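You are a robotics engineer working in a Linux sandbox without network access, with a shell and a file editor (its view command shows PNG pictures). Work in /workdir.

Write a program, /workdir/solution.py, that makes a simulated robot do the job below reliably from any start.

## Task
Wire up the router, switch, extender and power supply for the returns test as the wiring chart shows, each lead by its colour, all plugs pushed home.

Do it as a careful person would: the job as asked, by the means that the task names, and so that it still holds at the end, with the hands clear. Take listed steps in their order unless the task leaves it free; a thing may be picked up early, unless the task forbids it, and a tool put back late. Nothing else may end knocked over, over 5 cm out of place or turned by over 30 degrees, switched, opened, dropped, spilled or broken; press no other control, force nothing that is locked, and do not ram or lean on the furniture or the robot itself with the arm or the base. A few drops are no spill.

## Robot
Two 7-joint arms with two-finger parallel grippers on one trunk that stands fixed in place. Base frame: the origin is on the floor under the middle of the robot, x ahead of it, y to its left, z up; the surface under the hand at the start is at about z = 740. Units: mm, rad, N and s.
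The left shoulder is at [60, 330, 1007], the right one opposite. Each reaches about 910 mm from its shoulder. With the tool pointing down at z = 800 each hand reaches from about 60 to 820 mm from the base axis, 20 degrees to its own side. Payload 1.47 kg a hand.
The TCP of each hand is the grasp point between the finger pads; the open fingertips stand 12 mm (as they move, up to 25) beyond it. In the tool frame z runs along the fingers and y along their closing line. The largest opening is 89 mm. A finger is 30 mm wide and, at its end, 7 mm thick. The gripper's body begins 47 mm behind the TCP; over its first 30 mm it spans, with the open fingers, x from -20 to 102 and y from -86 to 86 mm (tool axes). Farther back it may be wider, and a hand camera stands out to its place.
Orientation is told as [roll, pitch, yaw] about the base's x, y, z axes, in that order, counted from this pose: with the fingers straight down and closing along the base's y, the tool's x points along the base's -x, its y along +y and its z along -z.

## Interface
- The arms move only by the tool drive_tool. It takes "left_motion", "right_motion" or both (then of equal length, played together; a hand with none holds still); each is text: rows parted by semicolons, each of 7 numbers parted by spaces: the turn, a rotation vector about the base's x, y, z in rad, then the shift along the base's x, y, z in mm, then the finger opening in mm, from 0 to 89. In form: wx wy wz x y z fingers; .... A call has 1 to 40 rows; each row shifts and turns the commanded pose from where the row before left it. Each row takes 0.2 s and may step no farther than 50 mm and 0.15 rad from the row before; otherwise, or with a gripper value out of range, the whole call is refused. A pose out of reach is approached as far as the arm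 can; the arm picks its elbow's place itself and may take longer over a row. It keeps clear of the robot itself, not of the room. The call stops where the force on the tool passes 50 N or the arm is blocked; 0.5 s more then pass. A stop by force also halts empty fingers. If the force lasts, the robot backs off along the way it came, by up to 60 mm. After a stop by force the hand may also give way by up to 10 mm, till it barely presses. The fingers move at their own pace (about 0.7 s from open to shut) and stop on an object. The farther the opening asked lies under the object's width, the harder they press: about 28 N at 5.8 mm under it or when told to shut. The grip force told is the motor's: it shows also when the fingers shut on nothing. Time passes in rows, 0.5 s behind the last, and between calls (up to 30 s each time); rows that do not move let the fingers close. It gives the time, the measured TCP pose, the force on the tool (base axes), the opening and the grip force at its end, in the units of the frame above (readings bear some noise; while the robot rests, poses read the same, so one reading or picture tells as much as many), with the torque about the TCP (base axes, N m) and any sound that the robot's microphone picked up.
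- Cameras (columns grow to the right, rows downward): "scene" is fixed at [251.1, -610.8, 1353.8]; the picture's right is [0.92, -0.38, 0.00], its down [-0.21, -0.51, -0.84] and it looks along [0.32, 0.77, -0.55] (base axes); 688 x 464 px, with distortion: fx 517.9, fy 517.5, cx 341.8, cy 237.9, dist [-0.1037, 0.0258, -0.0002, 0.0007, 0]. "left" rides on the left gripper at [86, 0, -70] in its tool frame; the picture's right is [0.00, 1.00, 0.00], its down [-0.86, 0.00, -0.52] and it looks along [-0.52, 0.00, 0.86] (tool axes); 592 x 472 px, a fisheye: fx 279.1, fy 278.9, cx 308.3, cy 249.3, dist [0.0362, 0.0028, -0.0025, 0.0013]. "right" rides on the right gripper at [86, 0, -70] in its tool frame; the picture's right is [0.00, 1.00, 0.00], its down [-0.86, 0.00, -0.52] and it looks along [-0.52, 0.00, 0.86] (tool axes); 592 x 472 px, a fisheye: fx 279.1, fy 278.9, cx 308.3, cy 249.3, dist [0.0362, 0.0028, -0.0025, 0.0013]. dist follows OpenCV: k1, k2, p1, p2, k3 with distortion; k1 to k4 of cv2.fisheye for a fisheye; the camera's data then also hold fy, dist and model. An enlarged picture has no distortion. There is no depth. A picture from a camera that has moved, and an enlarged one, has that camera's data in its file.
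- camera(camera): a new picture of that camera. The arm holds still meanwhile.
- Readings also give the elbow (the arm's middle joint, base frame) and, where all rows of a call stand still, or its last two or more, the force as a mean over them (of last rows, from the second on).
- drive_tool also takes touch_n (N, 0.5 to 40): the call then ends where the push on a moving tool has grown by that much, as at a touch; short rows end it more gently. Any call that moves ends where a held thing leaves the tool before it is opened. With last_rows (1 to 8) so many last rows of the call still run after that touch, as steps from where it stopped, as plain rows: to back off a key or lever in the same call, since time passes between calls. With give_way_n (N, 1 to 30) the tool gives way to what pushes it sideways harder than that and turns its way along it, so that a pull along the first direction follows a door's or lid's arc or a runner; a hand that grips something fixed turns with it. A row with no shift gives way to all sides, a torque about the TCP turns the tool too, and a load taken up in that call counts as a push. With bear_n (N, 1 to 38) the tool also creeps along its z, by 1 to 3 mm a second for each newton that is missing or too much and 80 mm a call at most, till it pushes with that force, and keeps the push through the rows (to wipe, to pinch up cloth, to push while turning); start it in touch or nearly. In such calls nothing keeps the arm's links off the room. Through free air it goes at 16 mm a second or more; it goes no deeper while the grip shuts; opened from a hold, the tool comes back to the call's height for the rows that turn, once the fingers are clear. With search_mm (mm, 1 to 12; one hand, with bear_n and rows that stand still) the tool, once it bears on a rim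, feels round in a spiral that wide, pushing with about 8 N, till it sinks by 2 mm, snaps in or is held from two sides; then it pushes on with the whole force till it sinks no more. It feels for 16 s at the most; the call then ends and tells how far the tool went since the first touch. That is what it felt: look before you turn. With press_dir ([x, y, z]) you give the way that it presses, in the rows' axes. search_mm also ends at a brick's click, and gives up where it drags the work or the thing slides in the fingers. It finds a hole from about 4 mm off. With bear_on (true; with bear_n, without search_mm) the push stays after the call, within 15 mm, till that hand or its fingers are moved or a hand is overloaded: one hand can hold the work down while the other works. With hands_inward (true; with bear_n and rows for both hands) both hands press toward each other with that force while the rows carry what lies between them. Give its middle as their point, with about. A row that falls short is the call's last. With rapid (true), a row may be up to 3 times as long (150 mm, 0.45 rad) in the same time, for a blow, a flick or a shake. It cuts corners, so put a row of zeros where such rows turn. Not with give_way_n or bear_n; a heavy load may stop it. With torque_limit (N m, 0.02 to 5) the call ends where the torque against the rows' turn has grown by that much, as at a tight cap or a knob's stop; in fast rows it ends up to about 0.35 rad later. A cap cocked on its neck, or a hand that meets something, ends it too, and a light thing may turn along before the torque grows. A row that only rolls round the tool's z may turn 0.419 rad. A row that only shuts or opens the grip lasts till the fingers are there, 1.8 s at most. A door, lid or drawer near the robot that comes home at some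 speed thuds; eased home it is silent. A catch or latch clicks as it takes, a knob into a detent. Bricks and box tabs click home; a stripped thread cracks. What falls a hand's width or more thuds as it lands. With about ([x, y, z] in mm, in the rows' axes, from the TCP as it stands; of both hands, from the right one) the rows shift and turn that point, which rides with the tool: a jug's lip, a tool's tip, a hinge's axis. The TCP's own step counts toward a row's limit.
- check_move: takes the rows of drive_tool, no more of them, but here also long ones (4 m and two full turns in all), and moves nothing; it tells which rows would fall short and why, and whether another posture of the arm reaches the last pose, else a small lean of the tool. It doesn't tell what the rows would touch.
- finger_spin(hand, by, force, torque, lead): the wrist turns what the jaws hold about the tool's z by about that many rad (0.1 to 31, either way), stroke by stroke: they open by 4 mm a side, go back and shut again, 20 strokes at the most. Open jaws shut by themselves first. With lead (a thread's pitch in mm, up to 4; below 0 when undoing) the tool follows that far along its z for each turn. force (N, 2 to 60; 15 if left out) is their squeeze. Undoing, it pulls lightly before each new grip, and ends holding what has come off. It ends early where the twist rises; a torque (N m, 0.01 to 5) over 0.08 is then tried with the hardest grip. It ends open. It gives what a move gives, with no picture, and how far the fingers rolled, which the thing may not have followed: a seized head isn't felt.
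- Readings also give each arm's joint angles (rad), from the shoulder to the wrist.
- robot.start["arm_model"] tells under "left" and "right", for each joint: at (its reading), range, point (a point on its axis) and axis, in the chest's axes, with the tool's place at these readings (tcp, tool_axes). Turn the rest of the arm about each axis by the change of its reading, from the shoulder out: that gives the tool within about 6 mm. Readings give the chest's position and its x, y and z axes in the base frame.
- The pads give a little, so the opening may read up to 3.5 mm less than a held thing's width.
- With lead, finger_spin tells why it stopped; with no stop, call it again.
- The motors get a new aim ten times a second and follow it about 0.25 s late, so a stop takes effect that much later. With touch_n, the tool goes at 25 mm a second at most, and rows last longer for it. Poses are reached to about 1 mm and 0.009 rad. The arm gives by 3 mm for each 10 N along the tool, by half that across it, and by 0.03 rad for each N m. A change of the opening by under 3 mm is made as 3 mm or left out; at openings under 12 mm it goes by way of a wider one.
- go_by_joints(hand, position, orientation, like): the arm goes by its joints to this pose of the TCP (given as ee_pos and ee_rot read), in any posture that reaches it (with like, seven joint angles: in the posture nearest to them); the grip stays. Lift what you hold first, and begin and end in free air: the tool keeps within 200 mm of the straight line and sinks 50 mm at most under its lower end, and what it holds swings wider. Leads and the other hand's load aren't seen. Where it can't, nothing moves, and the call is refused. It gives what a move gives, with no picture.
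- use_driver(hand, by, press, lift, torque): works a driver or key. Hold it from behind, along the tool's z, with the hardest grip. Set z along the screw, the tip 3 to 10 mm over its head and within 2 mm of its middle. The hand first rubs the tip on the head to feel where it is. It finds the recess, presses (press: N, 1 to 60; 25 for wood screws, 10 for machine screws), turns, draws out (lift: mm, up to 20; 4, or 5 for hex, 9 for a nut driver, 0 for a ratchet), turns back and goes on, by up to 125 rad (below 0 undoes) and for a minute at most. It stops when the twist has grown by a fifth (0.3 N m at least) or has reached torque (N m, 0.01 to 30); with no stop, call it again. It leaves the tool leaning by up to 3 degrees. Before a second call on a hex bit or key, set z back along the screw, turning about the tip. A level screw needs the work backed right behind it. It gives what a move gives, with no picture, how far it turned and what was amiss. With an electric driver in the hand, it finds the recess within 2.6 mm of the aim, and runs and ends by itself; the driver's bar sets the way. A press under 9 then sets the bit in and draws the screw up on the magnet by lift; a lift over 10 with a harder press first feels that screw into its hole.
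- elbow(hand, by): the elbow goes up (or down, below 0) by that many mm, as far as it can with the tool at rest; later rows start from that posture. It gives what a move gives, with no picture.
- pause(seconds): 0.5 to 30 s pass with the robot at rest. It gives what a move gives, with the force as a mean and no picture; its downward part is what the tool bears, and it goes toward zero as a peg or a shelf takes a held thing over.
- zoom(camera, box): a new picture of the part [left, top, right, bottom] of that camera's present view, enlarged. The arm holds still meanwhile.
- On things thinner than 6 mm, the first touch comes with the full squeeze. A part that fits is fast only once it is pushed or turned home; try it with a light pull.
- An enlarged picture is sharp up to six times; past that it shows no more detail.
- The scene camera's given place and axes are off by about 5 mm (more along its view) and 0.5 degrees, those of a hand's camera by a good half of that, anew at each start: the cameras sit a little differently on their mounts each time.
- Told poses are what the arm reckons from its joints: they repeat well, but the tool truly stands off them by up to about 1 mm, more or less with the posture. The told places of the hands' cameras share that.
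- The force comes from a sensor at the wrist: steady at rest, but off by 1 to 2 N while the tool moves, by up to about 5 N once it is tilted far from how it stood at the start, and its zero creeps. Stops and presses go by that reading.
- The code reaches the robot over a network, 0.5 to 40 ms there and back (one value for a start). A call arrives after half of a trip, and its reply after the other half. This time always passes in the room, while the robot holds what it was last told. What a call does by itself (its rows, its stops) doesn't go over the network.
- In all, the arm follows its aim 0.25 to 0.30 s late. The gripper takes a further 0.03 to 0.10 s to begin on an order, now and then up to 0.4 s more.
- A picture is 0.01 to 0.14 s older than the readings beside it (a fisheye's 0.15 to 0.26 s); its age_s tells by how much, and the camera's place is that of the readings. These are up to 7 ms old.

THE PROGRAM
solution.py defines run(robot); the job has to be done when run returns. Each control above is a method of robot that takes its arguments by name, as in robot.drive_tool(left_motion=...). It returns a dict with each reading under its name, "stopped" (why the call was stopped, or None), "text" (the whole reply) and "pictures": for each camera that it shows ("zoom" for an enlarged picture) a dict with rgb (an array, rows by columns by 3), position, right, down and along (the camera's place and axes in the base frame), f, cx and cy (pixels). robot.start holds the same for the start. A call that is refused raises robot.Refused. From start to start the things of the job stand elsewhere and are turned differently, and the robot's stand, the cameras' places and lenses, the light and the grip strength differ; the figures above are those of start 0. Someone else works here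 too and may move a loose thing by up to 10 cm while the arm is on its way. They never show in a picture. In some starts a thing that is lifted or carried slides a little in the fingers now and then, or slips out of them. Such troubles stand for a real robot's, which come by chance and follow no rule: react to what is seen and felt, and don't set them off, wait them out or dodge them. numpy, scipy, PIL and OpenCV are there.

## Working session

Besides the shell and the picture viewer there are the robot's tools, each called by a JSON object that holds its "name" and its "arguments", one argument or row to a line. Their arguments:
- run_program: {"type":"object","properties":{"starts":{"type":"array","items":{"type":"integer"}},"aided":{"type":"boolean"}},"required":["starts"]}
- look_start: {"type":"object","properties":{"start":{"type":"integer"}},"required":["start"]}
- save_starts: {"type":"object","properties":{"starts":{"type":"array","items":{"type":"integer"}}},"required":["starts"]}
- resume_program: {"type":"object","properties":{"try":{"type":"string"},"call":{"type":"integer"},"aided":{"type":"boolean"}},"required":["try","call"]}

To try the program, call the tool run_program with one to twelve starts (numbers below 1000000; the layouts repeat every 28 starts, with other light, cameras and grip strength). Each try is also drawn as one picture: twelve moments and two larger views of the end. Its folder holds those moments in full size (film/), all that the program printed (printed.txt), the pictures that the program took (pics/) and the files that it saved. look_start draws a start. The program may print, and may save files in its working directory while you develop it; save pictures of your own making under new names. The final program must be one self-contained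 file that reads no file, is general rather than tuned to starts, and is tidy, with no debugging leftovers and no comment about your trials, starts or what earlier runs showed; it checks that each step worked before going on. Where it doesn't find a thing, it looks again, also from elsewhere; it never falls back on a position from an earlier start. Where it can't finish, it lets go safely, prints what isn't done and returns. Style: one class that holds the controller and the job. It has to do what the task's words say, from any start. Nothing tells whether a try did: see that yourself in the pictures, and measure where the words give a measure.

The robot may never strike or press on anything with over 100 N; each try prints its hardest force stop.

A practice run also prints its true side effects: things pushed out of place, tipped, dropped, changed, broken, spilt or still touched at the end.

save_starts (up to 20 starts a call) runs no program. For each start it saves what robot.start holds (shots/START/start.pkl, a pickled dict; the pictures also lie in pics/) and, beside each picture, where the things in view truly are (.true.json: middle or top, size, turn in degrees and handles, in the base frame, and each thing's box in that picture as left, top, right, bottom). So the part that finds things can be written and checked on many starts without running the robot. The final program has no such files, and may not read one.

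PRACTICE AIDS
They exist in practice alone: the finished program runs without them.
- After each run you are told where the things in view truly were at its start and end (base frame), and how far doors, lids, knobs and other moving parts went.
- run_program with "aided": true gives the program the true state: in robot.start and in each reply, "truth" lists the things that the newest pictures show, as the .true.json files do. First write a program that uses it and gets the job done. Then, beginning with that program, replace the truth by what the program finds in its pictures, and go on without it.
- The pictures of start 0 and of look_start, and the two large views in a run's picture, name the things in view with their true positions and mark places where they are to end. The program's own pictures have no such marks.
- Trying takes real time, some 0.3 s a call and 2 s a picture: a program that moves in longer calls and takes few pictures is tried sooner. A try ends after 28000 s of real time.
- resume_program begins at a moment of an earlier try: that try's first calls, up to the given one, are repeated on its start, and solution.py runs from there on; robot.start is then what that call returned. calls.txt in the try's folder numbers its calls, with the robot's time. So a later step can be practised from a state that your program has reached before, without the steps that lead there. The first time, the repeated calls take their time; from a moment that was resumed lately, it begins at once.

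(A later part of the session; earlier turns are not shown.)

```bash
cd /workdir && wc -l core.py && sed -n 1,360p core.py
```

```text
1025 core.py
"""Wires up the router, supply, switch and extender of the returns test as the wiring chart shows.

Each hand's camera finds the row of sockets and is calibrated on it, and the chart is read. Then the plugs are
found by colour and outline, taken from above and pushed in by feel, one at a time; at the end all are inspected.
Places "from the row" are in mm into the devices' faces, to the left and up, from the middle of the row of sockets.
"""
from collections import Counter
from contextlib import suppress

import cv2
import numpy as np
from scipy.ndimage import map_coordinates, maximum_filter
from scipy.spatial.transform import Rotation

HANDS = {"left": 1, "right": -1}
POSTURE = [-1.7, 0.94, 2.17, 2.16, -0.73, 1.62, -2.46]
TABLE_Z = 740.0
TRAVEL_Z = TABLE_Z + 78
SOCKET_HEIGHT = 26.0
NARROW = 24.0
# After so many fruitless tries a stage waits for the others; it gets two such rounds.
PATIENCE = 12

# Where a hand looks for the sockets from: ahead, to its own side and over the table.
LOOKOUTS = ((470, 0, 205), (470, 150, 195), (540, -90, 195), (380, 40, 230))
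# The sockets along the devices' faces: kind and mm to the left of the middle of the row.
SOCKETS = {
    "router WAN": ("net", 289.0), "router LAN": ("net", 244.0), "router POWER": ("power", 199.0),
    "supply A": ("power", 129.0), "supply B": ("power", 84.0), "supply C": ("power", 39.0),
    "switch POWER": ("power", -27.0), "switch UPLINK": ("net", -67.0), "switch 1": ("net", -105.0),
    "switch 2": ("net", -141.0), "switch 3": ("net", -177.0),
    "extender LAN": ("net", -242.0), "extender POWER": ("power", -290.0),
}
# The chart draws the row at this scale, this high over the real one.
CHART_SCALE, CHART_HEIGHT = 0.66, 126.0
# Each colour's range of hue in degrees, and its typical red, green and blue.
COLOURS = {
    "red": ((-15, 13), (1, .2, .18)), "orange": ((15, 38), (1, .53, .17)),
    "yellow": ((40, 70), (1, .86, .17)), "green": ((110, 160), (.33, 1, .5)),
    "blue": ((205, 240), (.25, .5, 1)),
}
TABLE_COLOUR = (1.01, 1.03, 0.955)
# A plug's body (half sizes and corner radius) and the length of its pin.
PLUGS = {
    "power": {"half": (15.05, 6.3, 6.3), "corner": 3.8, "pin": 10.0},
    "net": {"half": (15.05, 7.55, 6.6), "corner": 2.2, "pin": 13.0},
}
# How far behind their usual place the fingers may take a plug, and how wide they open there. Only the firm grips
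# serve to plug it in; the others draw it clear, the last one by its boot.
GRIPS = {0: NARROW, -3: NARROW, 5: NARROW, 12: NARROW, 19: NARROW, -12: NARROW, -20: NARROW, 29: 13.0}
FIRM_GRIPS = (0, -3, 5)


class Wiring:
    def __init__(self, robot):
        self.robot = robot
        self.state = robot.start
        self.active = None
        self.opening = {hand: 89.0 for hand in HANDS}
        self.sounds = set()
        self.mount = {}
        self.camera_error = {hand: np.zeros(6) for hand in HANDS}
        self.white = {}
        self.row = {}
        self.chart = {}
        self.seated = {}
        self.last_seen = {}
        self.grips_tried = []
        self.fumbles = Counter()
        self.tries = Counter()
        self.clearings = Counter()

    # ---------------------------------------------------------------- moving

    @staticmethod
    def attitude(pitch=0.0, yaw=0.0, roll=0.0):
        """Axes (ahead, left, up) of a hand or plug; a positive pitch lifts the first one."""
        return Rotation.from_euler("xyz", [roll, -pitch, yaw]).as_matrix()

    @staticmethod
    def heading(axes):
        return np.arctan2(axes[1, 0], axes[0, 0])

    def pose(self, hand):
        axes = Rotation.from_euler("xyz", self.state[hand + "_ee_rot"]).as_matrix()
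        return np.array(self.state[hand + "_ee_pos"], float), axes

    def drive(self, hand, rows, **options):
        text = ";".join(" ".join(f"{v:.5f}" for v in [*row, self.opening[hand]]) for row in rows)
        self.state = self.robot.drive_tool(**{hand + "_motion": text}, **options)
        heard = " ".join(line for line in self.state["text"].splitlines() if "heard" in line)
        self.sounds.update(sound for sound in ("snap", "pop") if sound in heard)
        return self.state["stopped"]

    def move(self, hand, place, axes=None, step=40.0, **options):
        """Moves the hand through free air."""
        here, now = self.pose(hand)
        turn = np.zeros(3) if axes is None else Rotation.from_matrix(axes @ now.T).as_rotvec()
        change = np.concatenate([turn, place - here])
        count = int(np.clip(max(np.linalg.norm(change[3:]) / step, np.linalg.norm(turn) / 0.12) + 1, 1, 38))
        stopped = self.drive(hand, [change / count] * count + [np.zeros(6)] * 2, **options)
        if stopped:
            raise RuntimeError(f"the {hand} hand was stopped: {stopped}")

    def rest(self, hand):
        """Takes the hand to its own side, high over the table, in a roomy posture."""
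        here, _ = self.pose(hand)
        if here[2] < TABLE_Z + 200:
            self.move(hand, np.array([min(here[0], 640), here[1], TABLE_Z + 220]))
        place = np.array([400.0, 430.0 * HANDS[hand], TABLE_Z + 270])
        self.opening[hand] = 89.0
        self.move(hand, place, self.attitude())
        try:
            self.state = self.robot.go_by_joints(
                hand=hand, position=place.tolist(), orientation=[0, 0, 0], like=POSTURE)
        except self.robot.Refused:
            print(f"the {hand} arm keeps its present posture")

    def use(self, hand):
        if self.active not in (None, hand):
            self.rest(self.active)
        self.active = hand

    # --------------------------------------------------------------- cameras

    @staticmethod
    def corrected(view, error):
        """The view with the camera shifted (mm) and turned (0.01 rad) on its mount."""
        axes = view["told_axes"]
        return {**view, "position": view["told_position"] + error[:3] @ axes,
                "axes": Rotation.from_rotvec(error[3:] / 100).as_matrix() @ axes}

    @staticmethod
    def project(view, points):
        local = (points - view["position"]) @ view["axes"].T
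        side, depth = local[..., :2], local[..., 2]
        if view.get("model") == "fisheye":
            radius = np.hypot(side[..., 0], side[..., 1]) + 1e-9
            angle = np.arctan2(radius, depth)
            scale = angle * np.polyval([*view["dist"][::-1], 1], angle ** 2) / radius
        else:
            scale = 1 / np.maximum(depth, 1e-3)
        focal = np.array([view["f"], view.get("fy", view["f"])])
        return side * scale[..., None] * focal + [view["cx"] - 0.5, view["cy"] - 0.5]

    def sample(self, view, points, image=None):
        """What the view shows at a grid of places; black beyond its edges."""
        pixels = self.project(view, points).astype(np.float32)
        return cv2.remap(view["rgb"] if image is None else image, pixels, None, cv2.INTER_LINEAR)

    def look(self, hand, at=None, reach=35.0):
        """A picture of the hand's camera, enlarged to `reach` mm round a place if one is given."""
        place, axes = self.pose(hand)
        if at is None:
            view = dict(self.robot.camera(camera=hand)["pictures"][hand])
        else:
            mount = self.mount[hand]
            whole = self.corrected({**mount, "told_position": place + axes @ mount["told_position"],
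                                    "told_axes": mount["told_axes"] @ axes.T}, self.camera_error[hand])
            half = max(50.0, whole["f"] * reach / np.linalg.norm(at - whole["position"]))
            middle = np.clip(self.project(whole, at), half, np.array(mount["rgb"].shape[1::-1]) - half)
            box = [int(v) for v in (*(middle - half), *(middle + half))]
            view = dict(self.robot.zoom(camera=hand, box=box)["pictures"]["zoom"])
        u, _, vt = np.linalg.svd(np.array([view["right"], view["down"], view["along"]], float))
        view.update(hand=hand, told_position=np.array(view["position"], float), told_axes=u @ vt)
        if at is None:
            self.mount[hand] = {**view, "told_position": (view["told_position"] - place) @ axes,
                                "told_axes": view["told_axes"] @ axes}
        return self.corrected(view, self.camera_error[hand])

    # --------------------------------------------------------------- sockets

    def on_row(self, hand, points, row=None):
        """Base coordinates of places given from the middle of the row (into the faces, left, up)."""
        row = self.row[hand] if row is None else row
        return row[:3] + np.asarray(points, float) @ self.attitude(yaw=row[3]).T

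    def from_row(self, hand, points):
        row = self.row[hand]
        return (points - row[:3]) @ self.attitude(yaw=row[3])

    def find_row(self, view):
        """How many sockets show as dark holes in frames at best, and the row's place and turn at which they do."""
        step, best = 2.0, (0.0, np.zeros(4))
        x, y = np.meshgrid(np.arange(480, 880, step), np.arange(-640, 640, step), indexing="ij")
        grey = cv2.GaussianBlur(view["rgb"].astype(np.float32).mean(2), (0, 0), 0.6)
        for height in TABLE_Z + SOCKET_HEIGHT + np.arange(-12, 13, 4.0):
            grid = np.stack([x, y, np.full_like(x, height)], -1)
            hole = self.sample(view, grid, grey)
            frame = np.min([self.sample(view, grid + [0, dy, dz], grey) for dy, dz in (
                (8, 0), (-8, 0), (0, 6.8), (0, -6.8), (6, 6), (-6, 6), (6, -6), (-6, -6))], 0)
            likeness = maximum_filter(np.clip((frame - hole) / (frame + hole + 10), 0, 0.2), 3) / 0.2
            for yaw in np.radians(np.arange(-24, 24.1, 0.6)):
                total = np.zeros_like(likeness)
                for _, left in SOCKETS.values():
                    shift = np.float32([[1, 0, -left * np.cos(yaw) / step], [0, 1, left * np.sin(yaw) / step]])
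                    total += cv2.warpAffine(likeness, shift, likeness.shape[::-1])
                total = cv2.GaussianBlur(total, (0, 0), 0.7)
                at = np.unravel_index(total.argmax(), total.shape)
                if total[at] > best[0]:
                    best = (total[at], np.array([*grid[at], yaw]))
        return best

    @staticmethod
    def socket_outlines(kind):
        """Points and outward normals round a socket's hole and round its frame."""
        if kind == "power":
            angle = np.linspace(0, 2 * np.pi, 40, endpoint=False)
            normals = np.stack([np.cos(angle), np.sin(angle)], 1)
            return (normals * 3.7, normals), (normals * [9.3, 8.5], normals)
        normals = np.repeat([[1.0, 0], [-1, 0], [0, 1], [0, -1]], 10, 0)
        square = normals + normals[:, ::-1] * np.tile(np.linspace(-0.8, 0.8, 10), 4)[:, None]
        return (square * [6.7, 4.85], normals), (square * [9.4, 8.5], normals)

    def see_socket(self, view, name, doubt):
        """Where the view shows a socket's middle on the faces' plane, up to `doubt` mm from its place."""
        hand, (kind, left) = view["hand"], SOCKETS[name]
        step, size = 0.2, 60
        span = np.arange(-size - int(doubt / step), size + int(doubt / step) + 1) * step
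        y, z = np.meshgrid(span, span)
        grid = self.on_row(hand, np.stack([np.zeros_like(y), left + y, z], -1))
        grey = self.sample(view, grid, np.log(view["rgb"].astype(np.float32).mean(2) + 20))
        if grey.min() <= 0:
            return None
        grey = cv2.GaussianBlur(grey, (0, 0), 1.5)
        slopes = np.dstack([cv2.Sobel(grey, cv2.CV_32F, 1, 0), cv2.Sobel(grey, cv2.CV_32F, 0, 1)]) / (8 * step)
        slopes /= np.linalg.norm(slopes, axis=2, keepdims=True) + 0.15
        frame_sign = 1 if name.startswith("extender") else -1
        pattern = np.zeros((2 * size + 1, 2 * size + 1, 2), np.float32)
        for sign, (points, normals) in zip((1, frame_sign), self.socket_outlines(kind)):
            cells = np.rint(points / step).astype(int) + size
            np.add.at(pattern, (cells[:, 1], cells[:, 0]), sign * normals / 80)
        score = cv2.matchTemplate(slopes, cv2.GaussianBlur(pattern, (0, 0), 1.5), cv2.TM_CCORR)
        i, j = np.unravel_index(score.argmax(), score.shape)
        if score[i, j] < 0.2 or min(i, j) == 0 or max(i, j) == len(score) - 1:
            return None
        dy = span[size + j] + step * self.peak(*score[i, j - 1:j + 2])
        dz = span[size + i] + step * self.peak(*score[i - 1:i + 2, j])
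        return self.on_row(hand, [0, left + dy, dz])

    @staticmethod
    def peak(before, top, after):
        return np.clip(0.5 * (before - after) / np.minimum(before - 2 * top + after, -1e-9), -1, 1)

    @staticmethod
    def solve(misses, values, doubt, tolerance):
        """Values within about `doubt` of zero that make the misses small; those past `tolerance` count little."""
        stiffness = np.array(doubt, float) ** -2
        for _ in range(3):
            now = misses(values)
            slopes = np.stack([(misses(values + nudge) - now) / 1e-4 for nudge in np.eye(len(values)) * 1e-4], 1)
            weights = 6 / (1 + (now / tolerance) ** 2) ** 2
            values = values - np.linalg.solve(slopes.T @ (slopes * weights[:, None]) + np.diag(stiffness),
                                              slopes.T @ (weights * now) + stiffness * values)
        return values

    def sightings(self, view, doubt):
        """Each socket that the view shows well, with its line of sight in the camera's axes."""
        found = []
        for name, (_, left) in SOCKETS.items():
            way = self.on_row(view["hand"], [0, left, 0]) - view["position"]
            if way @ self.attitude(yaw=self.row[view["hand"]][3])[:, 0] < 0.55 * np.linalg.norm(way):
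                continue
            seen = self.see_socket(view, name, doubt)
            if seen is not None:
                line = view["axes"] @ (seen - view["position"])
                found.append((left, line / np.linalg.norm(line)))
        return found

    def adjust(self, hand, views, seen):
        """Fits the row's place and the camera's mount to the sightings; gives how many agree with the fit."""
        used = [(view, np.array([[0, left, 0] for left, _ in found]), np.array([line for _, line in found]))
                for view, found in zip(views, seen) if found]
        if not used:
            return 0
        level = np.array([0, 0, TABLE_Z + SOCKET_HEIGHT, 0])

        def misses(values):
            parts = []
            for view, places, lines in used:
                view = self.corrected(view, values[4:])
                ways = (self.on_row(hand, places, values[:4] + level) - view["position"]) @ view["axes"].T
                parts.append(np.cross(ways, lines))
            return np.concatenate(parts).ravel()

        values = np.concatenate([self.row[hand] - level, self.camera_error[hand]])
        for tolerance in (10, 4, 2, 1):
            values = self.solve(misses, values, [1e4, 1e4, 2.5, 10, 5, 5, 5, 0.8, 0.8, 0.8], tolerance)
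        self.row[hand], self.camera_error[hand] = values[:4] + level, values[4:]
        return np.sum(np.linalg.norm(misses(values).reshape(-1, 3), axis=1) < 0.7)

    def calibrate(self, hand, spot):
        """Finds the row from this spot, then from several sides how the camera sits. Gives whether it did."""
        side = HANDS[hand]
        self.use(hand)
        self.camera_error[hand] = np.zeros(6)
        self.move(hand, np.array([spot[0], side * spot[1], TABLE_Z + spot[2]]), self.attitude(0.55))
        views = [self.look(hand)]
        score, self.row[hand] = self.find_row(views[0])
        if score < 7:
            return False
        seen = [self.sightings(views[0], 6)]
        self.adjust(hand, views, seen)
        self.set_white(views[0])
        middle = np.clip(side * 150 - self.row[hand][1], -200, 200)
        for back, left, up, pitch, yaw, roll in (
                (130, 0, 110, 0.45, 0, 0), (65, 45, 65, 0.8, 0, 0), (75, 20, 75, 0.35, -0.45, 0),
                (80, 30, 85, 0.3, 0, -0.35), (80, -30, 85, 0.3, 0, 0.35), (75, -20, 75, 0.35, 0.45, 0),
                (75, -45, 50, 0.1, 0, 0), (45, 45, 55, 0.1, 0, 0)):
            self.move(hand, self.on_row(hand, [-back, middle + left, up]),
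                      self.attitude(pitch, self.row[hand][3] + yaw, roll))
            views.append(self.look(hand))
            seen.append(self.sightings(views[-1], 7))
            if self.adjust(hand, views, seen) < 3 * len(views):
                return False
        seen = [self.sightings(self.corrected(view, self.camera_error[hand]), 2) for view in views]
        return self.adjust(hand, views, seen) > 38

    # --------------------------------------------------------------- colours

    def set_white(self, view):
        """Takes the camera's colour cast from the grey table."""
        x, y = np.meshgrid(np.arange(-200.0, -20, 2), np.arange(-280.0, 280, 2))
        grid = self.on_row(view["hand"], np.stack([x, y, np.full_like(x, -SOCKET_HEIGHT)], -1))
        table = self.sample(view, grid).reshape(-1, 3)
        white = np.median(table[table.min(1) > 15], 0)
        self.white[view["hand"]] = np.float32(white / white.mean() / TABLE_COLOUR)

    def balanced(self, view):
        return cv2.GaussianBlur(view["rgb"].astype(np.float32), (0, 0), 0.6) / self.white[view["hand"]]

    @staticmethod
    def colour_shares(image):
        """For each lead, how surely each pixel has its colour, from 0 to 1."""
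        hue, saturation, value = cv2.split(cv2.cvtColor(image, cv2.COLOR_RGB2HSV))
        vivid = np.clip((saturation * value / (value + 8) - 0.25) / 0.2, 0, 1)
        return {colour: vivid * ((hue - low) % 360 <= high - low) for colour, ((low, high), _) in COLOURS.items()}

    def read_chart(self, hand, left):
        """Reads each lead's sockets, from left to right, off the chart behind the row. Gives whether it did."""
        self.use(hand)
        self.move(hand, self.on_row(hand, [-60, left, 225]), self.attitude(1.0, self.row[hand][3]))
        view = self.look(hand)
        self.rest(hand)
        columns = CHART_SCALE * np.array([offset for _, offset in SOCKETS.values()])
        x, y, yaw = (values.reshape(-1, 1) for values in np.meshgrid(
            np.arange(190, 330, 7.0), np.arange(-160, 160, 2.7), np.radians(np.arange(-12, 13, 2))))
        x, y = x - columns * np.sin(yaw), y + columns * np.cos(yaw)
        grid = self.on_row(hand, np.stack([x, y, np.full_like(x, CHART_HEIGHT)], -1))
        lines = {colour: self.sample(view, grid, cv2.GaussianBlur(share, (0, 0), 1))
                 for colour, share in self.colour_shares(self.balanced(view)).items()}
        best = sum(lines.values()).sum(1).argmax()
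        chart = {colour: [name for name, share in zip(SOCKETS, shares[best]) if share > 0.4]
                 for colour, shares in lines.items()}
        if any(len(names) != 2 or SOCKETS[names[0]][0] != SOCKETS[names[1]][0] for names in chart.values()):
            return False
        self.chart = chart
        return True

    # ----------------------------------------------------------------- plugs
```

```bash
cd /workdir && sed -n 360,720p core.py
```

```text
    # ----------------------------------------------------------------- plugs

    def kind(self, colour):
        return SOCKETS[self.chart[colour][0]][0]

    def shape(self, colour):
        return PLUGS[self.kind(colour)]

    def loose_count(self, colour):
        return sum(name not in self.seated for name in self.chart[colour])

    def map_table(self, view):
        """Each lead's colour on a 1 mm map of the table before the row, without seated plugs; and the map's places."""
        hand, level = view["hand"], 6.4 - SOCKET_HEIGHT
        camera = self.from_row(hand, view["position"])
        x, y = np.meshgrid(np.arange(-400.0, 10), np.arange(-400.0, 400), indexing="ij")
        grid = self.on_row(hand, np.stack([x, y, np.full_like(x, level)], -1))
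        near = np.abs(y - camera[1]) < 240
        shares = self.colour_shares(self.sample(view, grid, self.balanced(view)) * near[..., None])
        for colour, names in self.chart.items():
            for name in self.seated.keys() & names:
                body = self.plug_parts(colour)[0] * 1.15 + [-15, SOCKETS[name][1], 0]
                shadow = body + (camera - body) * ((level - body[:, 2]) / (camera[2] - body[:, 2]))[:, None]
                cv2.fillConvexPoly(shares[colour], cv2.convexHull(np.int32(shadow[:, 1::-1] + 400)), 0)
        return shares, grid

    def spot_plugs(self, colour, share, grid, count):
        """The likeliest plugs in one colour's map."""
        share = cv2.resize(share, None, fx=0.5, fy=0.5, interpolation=cv2.INTER_AREA)
        places = (grid[::2, ::2] + grid[1::2, 1::2]) / 2
        x, y = np.meshgrid(np.arange(-20, 21) * 2.0, np.arange(-20, 21) * 2.0, indexing="ij")
        headings = np.radians(np.arange(-180, 180, 7.5))
        inward, scores = self.from_row(self.active, places)[..., 0], []
        for heading in headings:
            ahead = x * np.cos(heading) + y * np.sin(heading)
            aside = np.abs(y * np.cos(heading) - x * np.sin(heading))
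            body = np.clip(15.5 - np.abs(ahead), 0, 2) * np.clip(6.8 - aside, 0, 2) * (1 + (aside > 3))
            boot = (ahead < -16) * (ahead > -33) * np.clip(3 - aside, 0, 2)
            flanks = (np.abs(ahead) < 18) * (aside > 12) * (aside < 17)
            nose = (ahead > 19) * (ahead < 27) * (aside < 7)
            pattern = sum(weight * part / part.sum()
                          for weight, part in ((0.8, body), (0.2, boot), (-0.4, flanks), (-0.3, nose)))
            scores.append(cv2.filter2D(share, -1, np.float32(pattern)) * (inward < 30 * np.cos(heading)))
        scores = np.array(scores)
        best, found = scores.max(0), []
        turned = np.arctan2(*(grid[1, 0] - grid[0, 0])[1::-1])
        for _ in range(count):
            i, j = np.unravel_index(best.argmax(), best.shape)
            if best[i, j] < 0.6:
                break
            axes = self.attitude(yaw=headings[scores[:, i, j].argmax()] + turned)
            found.append({"colour": colour, "place": places[i, j], "axes": axes, "likeness": float(best[i, j])})
            local = (places - places[i, j]) @ axes
            best[(np.abs(local[..., 0] + 8) < 32) & (np.abs(local[..., 1]) < 11)] = 0
        return found

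    def plug_parts(self, colour):
        """Points round a plug's body, its boot, and the room where its cord may begin."""
        half, corner = np.array(self.shape(colour)["half"]), self.shape(colour)["corner"]
        a, b = np.meshgrid(np.linspace(0, np.pi / 2, 6), np.linspace(0, np.pi / 2, 6))
        eighth = np.stack([np.cos(a) * np.cos(b), np.sin(a) * np.cos(b), np.sin(b)], -1).reshape(-1, 3)
        eighth = eighth * corner + half - corner
        body = np.concatenate([eighth * [i, j, k] for i in (-1, 1) for j in (-1, 1) for k in (-1, 1)])
        angle = np.linspace(0, 2 * np.pi, 24, endpoint=False)
        ring = np.stack([np.zeros_like(angle), np.cos(angle), np.sin(angle)], 1)
        boot = np.concatenate([ring * 4.3 - [15, 0, 0], ring * 2.8 - [25, 0, 0]])
        cord = np.concatenate([ring * 2.4 - [25, 0, 0], ring * 3.5 - [40, 0, 0]])
        return body, boot, cord

    def outline(self, view, parts, place, axes, scale):
        """Points along the silhouette of a plug's body and boot, their pixels and outward normals."""
        hulls = []
        for points in parts:
            pixels = self.project(view, place + points @ axes.T)
            order = cv2.convexHull(np.float32(pixels), returnPoints=False)[:, 0]
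            order = np.append(order, order[0])
            sides = np.diff(pixels[order], axis=0)
            lengths = np.linalg.norm(sides, axis=1) + 1e-9
            hulls.append((points[order], pixels[order], sides[:, ::-1] * [1, -1] / lengths[:, None], lengths))
        found = []
        for part, (points, pixels, normals, lengths) in enumerate(hulls[:2]):
            ends = np.concatenate([[0], np.cumsum(lengths)])
            way = np.arange(0, ends[-1], 0.8 * scale)
            side = np.searchsorted(ends, way, "right") - 1
            share = ((way - ends[side]) / lengths[side])[:, None]
            at = pixels[side] * (1 - share) + pixels[side + 1] * share
            clear = np.ones(len(at), bool)
            for other, (_, corners, outward, _) in enumerate(hulls):
                if other != part:
                    clear &= ((at[:, None] - corners[:-1]) * outward).sum(2).max(1) > 0.4 * scale
            found.append([v[clear] for v in (points[side] * (1 - share) + points[side + 1] * share, at, normals[side])])
        return [np.concatenate(v) for v in zip(*found)]

    def edges(self, tint, value, pixels, normals, scale, reach):
        """Looks up to `reach` mm across an outline for where a colour ends: the pixels, and which were found."""
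        step = max(0.5, 0.06 * scale)
        half = int(reach * scale / step) + 3
        across = np.arange(-half, half + 1) * step
        along = np.linspace(-0.3, 0.3, 5)[:, None] * scale * (normals[:, ::-1] * [-1, 1])[:, None, None]
        grid = pixels[:, None, None] + across[:, None, None] * normals[:, None, None] + along
        tint, value = (map_coordinates(image, [grid[..., 1], grid[..., 0]], order=1, mode="nearest").mean(2)
                       for image in (tint, value))
        profile, vivid = np.sqrt(np.maximum(tint, 0) + 4), tint / (value + 8)
        fall = profile[:, :-4] - profile[:, 4:]
        middle, wide = np.arange(2, 2 * half - 1), max(2, int(0.4 * scale / step))
        fade = vivid[:, np.maximum(middle - wide, 0)] - vivid[:, np.minimum(middle + wide, 2 * half)]
        row, at = np.arange(len(pixels)), np.clip((fall * np.clip(fade / 0.2, 0, 1)).argmax(1), 1, fall.shape[1] - 2)
        offset = across[at + 2] + step * self.peak(fall[row, at - 1], fall[row, at], fall[row, at + 1])
        return pixels + offset[:, None] * normals, (fade[row, at] > 0.08) & (fall[row, at] > 0)

    def fit_plug(self, views, plug, doubt, usable=None):
        """Moves a plug's model onto its silhouettes, within `doubt` (mm along and rad about its own axes).

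        "match" is the share of the outline that is seen where the model has it."""
        parts = self.plug_parts(plug["colour"])
        colour = np.float32(COLOURS[plug["colour"]][1])
        colour = (colour - colour.mean()) / np.linalg.norm(colour - colour.mean())
        images = [self.balanced(view) for view in views]
        images = [(image @ colour, image.max(2)) for image in images]

        def posed(change):
            turn = Rotation.from_rotvec(change[3:]).as_matrix()
            return plug["place"] + plug["axes"] @ change[:3], plug["axes"] @ turn

        def misses(change):
            place, axes = posed(change)
            return np.concatenate([((self.project(view, place + points @ axes.T) - pixels) * normals).sum(1) / scale
                                   for view, points, pixels, normals, scale in seen])

        change = np.zeros(6)
        for reach in (4, 3, 2, 1.2, 0.8, 0.6):
            place, axes = posed(change)
            seen, total = [], 0
            for view, (tint, value) in zip(views, images):
                scale = view["f"] / ((place - view["position"]) @ view["axes"][2])
                points, pixels, normals = self.outline(view, parts, place, axes, scale)
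                pixels, found = self.edges(tint, value, pixels, normals, scale, reach)
                wanted = np.ones(len(points), bool) if usable is None else usable(points)
                found &= wanted
                total += wanted.sum()
                seen.append((view, points[found], pixels[found], normals[found], scale))
            change = self.solve(misses, change, doubt, reach / 4)
        place, axes = posed(change)
        return {**plug, "place": place, "axes": axes, "match": np.sum(np.abs(misses(change)) < 0.4) / max(total, 1)}

    def fit_leaning(self, views, plug):
        """The best fit to a plug that was mapped from the first view as lying flat, but may lean or be rolled."""
        line = (views[0]["position"] - plug["place"]) / (views[0]["position"] - plug["place"])[2]
        leans = ((2, 0, 0), (6, -0.3, 0), (6, 0.3, 0), (12, 0, 0), (12, -0.6, 0), (20, 0, 0),
                 (4, 0, 0.5), (4, 0, -0.5), (3, 0, np.pi / 2))
        guesses = [{**plug, "place": plug["place"] + up * line, "axes": plug["axes"] @ self.attitude(pitch, 0, roll)}
                   for up, pitch, roll in leans]
        return max((self.fit_plug(views, guess, [4, 4, 4, 0.2, 0.2, 0.15]) for guess in guesses),
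                   key=lambda fit: fit["match"])

    def survey(self, left):
        """Looks down on the table at this part of the row; gives the colour maps, their places and the loose plugs."""
        left = np.clip(left, -250, 250)
        side = self.on_row(self.active, [-150, left, 0])[1]
        hand = self.active if abs(side) < 80 else "left" if side > 0 else "right"
        self.use(hand)
        self.opening[hand] = NARROW
        self.go(hand, self.on_row(hand, [-140, left, 165]), self.attitude(yaw=self.row[hand][3]))
        shares, grid = self.map_table(self.look(hand))
        plugs = {colour: self.spot_plugs(colour, shares[colour], grid, self.loose_count(colour)) for colour in shares}
        for colour, found in plugs.items():
            sure = [self.from_row(hand, plug["place"])[1] for plug in found if plug["likeness"] > 0.85]
            if sure:
                self.last_seen[colour] = np.mean(sure)
        return shares, grid, plugs

    # ---------------------------------------------------------------- taking

    def go(self, hand, place, axes):
        """Moves the hand to a place, keeping over the plugs and devices; on a long carry it stops if the cord pulls."""
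        here, _ = self.pose(hand)
        guard = {"touch_n": 15} if self.opening[hand] == 0 and np.linalg.norm(place - here) > 200 else {}
        if here[2] < TRAVEL_Z - 5:
            self.lift(hand)
        self.move(hand, np.array([*place[:2], max(place[2], TRAVEL_Z)]), axes, step=30, **guard)
        if place[2] < TRAVEL_Z:
            self.move(hand, place, axes, step=12)

    def lift(self, hand):
        here, _ = self.pose(hand)
        self.move(hand, np.array([*here[:2], max(here[2], TRAVEL_Z)]), step=10)

    def lower(self, hand, height):
        """Lowers the hand gently till it touches something; gives how far over `height` it stopped."""
        coarse = max(self.pose(hand)[0][2] - height - 10, 0)
        count = min(int(coarse / 2) + 1, 24)
        self.drive(hand, [[0, 0, 0, 0, 0, -coarse / count]] * count + [[0, 0, 0, 0, 0, -1]] * 14, touch_n=3)
        return self.pose(hand)[0][2] - height

    def drag(self, hand, shift):
        """Slides the hand along, but no farther than it goes easily."""
        self.drive(hand, [[0, 0, 0, *shift / 12]] * 12, touch_n=7)

    def set_opening(self, hand, opening):
        self.opening[hand] = opening
        self.drive(hand, [np.zeros(6)] * 3)

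    def holds(self, hand):
        return self.opening[hand] == 0 and self.state[hand + "_width"] > 6

    def force(self, hand):
        return np.array(self.state.get(hand + "_mean force") or self.state[hand + "_contact_force"], float)

    def grip_pose(self, place, heading, pitch, back=0.0):
        """The hand's pose on a plug: fingertips level with its underside, just short of the body's front."""
        ahead = 10 - back - 25 * np.sin(pitch) - 15 * np.cos(pitch)
        up = 24.8 * np.cos(pitch) + 15 * np.sin(pitch) - 6.4
        return place + self.attitude(yaw=heading) @ [ahead, 0, up], self.attitude(pitch, heading)

    def reaches(self, hand, poses):
        place, axes = self.pose(hand)
        rows = []
        for to_place, to_axes in poses:
            rows.append([*Rotation.from_matrix(to_axes @ axes.T).as_rotvec(), *(to_place - place), NARROW])
            place, axes = to_place, to_axes
        text = ";".join(" ".join(f"{v:.4f}" for v in row) for row in rows)
        return "fall short" not in self.robot.check_move(**{hand + "_motion": text})["text"]

    def choose_grip(self, plug, goal, turn=0.0):
        """A hand, and its least pitch, that can take the plug and bring it to the goal, pointing at the row.

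        With a turn of pi the hand takes the plug from the front and swings it round outward."""
        for pitch in (0.0,) if turn else (0.0, 0.1, 0.2, 0.3, 0.4):
            options = []
            for hand, side in HANDS.items():
                last = self.row[hand][3] + 0.92 * turn * side
                poses = [self.grip_pose(plug["place"], self.heading(plug["axes"]) + turn, pitch),
                         self.grip_pose(goal, last, pitch)]
                shoulder = [60, 330 * side, 1007]
                stretch = max(np.linalg.norm(place + 247 * axes[:, 2] - shoulder) for place, axes in poses)
                if stretch < 705 and side * self.heading(poses[0][1]) > (-0.2 if turn else -1.3):
                    grip = {"hand": hand, "pitch": pitch, "turn": turn, "last_heading": last - turn}
                    options.append((stretch - 25 * (hand == self.active), grip, poses))
            for _, grip, poses in sorted(options, key=lambda option: option[0]):
                self.use(grip["hand"])
                way = [(place + [0, 0, rise], axes) for place, axes in poses for rise in (55, 0, 55)]
                if self.reaches(grip["hand"], way):
                    return grip
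        return None

    def examine(self, grip, plug):
        """Looks at a lying plug from two sides close by; gives it with its exact pose, and the last view."""
        hand = grip["hand"]

        def hover(aside, up):
            place, axes = self.grip_pose(plug["place"], self.heading(plug["axes"]) + grip["turn"], grip["pitch"])
            self.go(hand, np.array([*(place + aside * axes[:, 1])[:2], TRAVEL_Z + up]), axes)

        self.opening[hand] = NARROW
        hover(-50 if self.from_row(hand, plug["place"])[1] > 0 else 50, 10)
        views = [self.look(hand, plug["place"], 50)]
        shares, grid = self.map_table(views[0])
        near = np.linalg.norm(grid - plug["place"], axis=2) < 55
        found = [other for other in self.spot_plugs(plug["colour"], shares[plug["colour"]] * near, grid, 2)
                 if np.linalg.norm(other["place"] - plug["place"]) < 18
                 and other["axes"][:, 0] @ plug["axes"][:, 0] > 0.7]
        if not found:
            raise RuntimeError("the plug isn't where it was seen")
        plug = self.fit_plug(views, found[0], [4, 4, 0.3, 0.01, 0.01, 0.15])
        hover(0, 0)
        views.append(self.look(hand, plug["place"], 38))
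        plug = self.fit_plug(views, plug, [3, 3, 2, 0.2, 0.04, 0.1])
        if plug["match"] < 0.85:
            plug = max(plug, self.fit_leaning(views, found[0]), key=lambda fit: fit["match"] + 0.1 * (fit is plug))
        if plug["match"] < 0.4:
            raise RuntimeError("the plug isn't seen clearly")
        return plug, views[-1]

    def finger_place(self, view, plug, heading):
        """The grip with the least in its way, the side with more room (1 is left), and if a cord lies beside it."""
        half = self.shape(plug["colour"])["half"]
        ahead, aside = np.meshgrid(np.arange(-51.0, 33), np.arange(-32.0, 33))
        grid = plug["place"] + np.stack([ahead, aside, np.zeros_like(ahead)], -1) @ self.attitude(yaw=heading).T
        image = self.balanced(view)
        low, top = (self.colour_shares(self.sample(view, grid + [0, 0, up], image)) for up in (-3, half[2]))
        flanks = np.abs(aside) > half[1] + 2.5
        cords = sum(low.values()) * flanks
        plugs = sum(cv2.morphologyEx(share, cv2.MORPH_OPEN, np.ones((9, 9))) for share in low.values()) * flanks
        cover = sum(share for colour, share in top.items() if colour != plug["colour"]) * (np.abs(aside) < 5)
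        inward, left, _ = np.moveaxis(self.from_row(view["hand"], grid), -1, 0)
        hindrance = 0.01 * cords + 0.5 * plugs + cover * (np.abs(ahead) < 15) + 2 * (inward > -1)
        for name in self.seated:
            off = np.abs(left - SOCKETS[name][1])
            hindrance += 2 * (inward > -42) * (off < 10) + 0.3 * (inward > -75) * (off < 3)
        spans = {back: (np.abs(ahead + 5 + back) < 17) & (np.abs(aside) < opening / 2 + 9)
                 for back, opening in GRIPS.items()}
        failed = [back for place, back in self.grips_tried if np.linalg.norm(place - plug["place"]) < 8]

        def cost(back):
            hindered = hindrance[spans[back]].sum()
            return (hindered + 0.2 * abs(back) + 50 * failed.count(back)
                    + (hindered + 6 * len(failed) if back in FIRM_GRIPS else 8))

        back = min(GRIPS, key=cost)
        self.grips_tried.append((plug["place"], back))
        crowding = (hindrance * np.sign(aside))[spans[0] | spans[back]].sum()
        return back, np.clip(-crowding, -1, 1), cords[spans[back]].sum() > 8

    def roll_of(self, plug):
        """How far a plug is rolled from lying flat; one with a square body lies flat on any side."""
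        _, width, height = self.shape(plug["colour"])["half"]
        period = np.pi / 2 if width == height else np.pi
        return (np.arctan2(*plug["axes"][2, 1:]) + period / 2) % period - period / 2

    def in_hand(self, grip, plug):
        """The pose of a plug in the fingers that have just closed on it; they gape if it has stayed rolled."""
        place, axes = self.pose(grip["hand"])
        offset, lean = (plug["place"] - place) @ axes, plug["axes"][:, 0] @ axes
        gapes = self.state[grip["hand"] + "_width"] > 2 * self.shape(plug["colour"])["half"][1] + 1.5
        return {**plug, "place": offset * [1, 0, 1],
                "axes": self.attitude(np.arctan2(lean[2], abs(lean[0])), grip["turn"], self.roll_of(plug) * gapes)}

    def straddle(self, hand, place, axes, rise):
        """Brings the open fingers down by feel to this pose, then up to `rise` mm over it."""
        self.move(hand, place + [0, 0, 40], axes, step=12)
        self.move(hand, place + [0, 0, 39], axes)
        early = self.lower(hand, place[2])
        if early > 7:
            raise RuntimeError("the fingers land on something")
        self.move(hand, place + [0, 0, max(early + 1.0, rise)], axes)

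    def take(self, grip, plug):
        """Grips a lying plug and lifts it; gives its pose in the hand.

        A hemmed-in plug is only drawn clear, and one that lies on its side is tipped over. Every second time that
        a plug is hemmed in, the open fingers plough along it to a firm grip instead."""
        hand, colour = grip["hand"], plug["colour"]
        plug, view = self.examine(grip, plug)
        heading, roll = self.heading(plug["axes"]) + grip["turn"], abs(self.roll_of(plug))
        back, room, cord_beside = self.finger_place(view, plug, heading)
        _, width, height = 2 * np.array(self.shape(colour)["half"])
        along, fumbles = self.attitude(yaw=heading), self.fumbles[colour]
        self.fumbles[colour] += 1
        self.opening[hand] = GRIPS[back]
        place, axes = self.grip_pose(plug["place"], heading, grip["pitch"], back)
        widest = width * np.cos(roll) + height * np.sin(roll)
        place += room * max((GRIPS[back] - widest) / 2 - 2, 0) * axes[:, 1]
        self.straddle(hand, place, axes, 4.6 * cord_beside * (GRIPS[back] == NARROW))
        if fumbles % 2 and back not in FIRM_GRIPS and GRIPS[back] == NARROW:
            self.drag(hand, along @ [back, 0, 0])
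            back = 0
        self.set_opening(hand, 0.0)
        gape = self.state[hand + "_width"]
        if gape < 1.5:
            raise RuntimeError("the fingers close on nothing")
        on_side = gape > 12 and (roll > 0.8 or gape < width - 0.9)
        if on_side or back not in FIRM_GRIPS or not width - 0.9 <= gape < widest + 0.5 + 0.1 * fumbles:
            free_ahead = np.clip(-55 - self.from_row(hand, plug["place"])[0], 0, 45)
            self.drag(hand, along @ [free_ahead if back < -5 else -45, 15 * room, 3])
            if on_side:
                self.move(hand, self.pose(hand)[0] + [0, 0, 20], along @ self.attitude(roll=0.85 * (-1) ** fumbles))
            self.set_opening(hand, NARROW)
            raise RuntimeError("the plug had to be drawn clear first")
        self.fumbles[colour] = 0
        held = self.in_hand(grip, plug)
        self.lift(hand)
```

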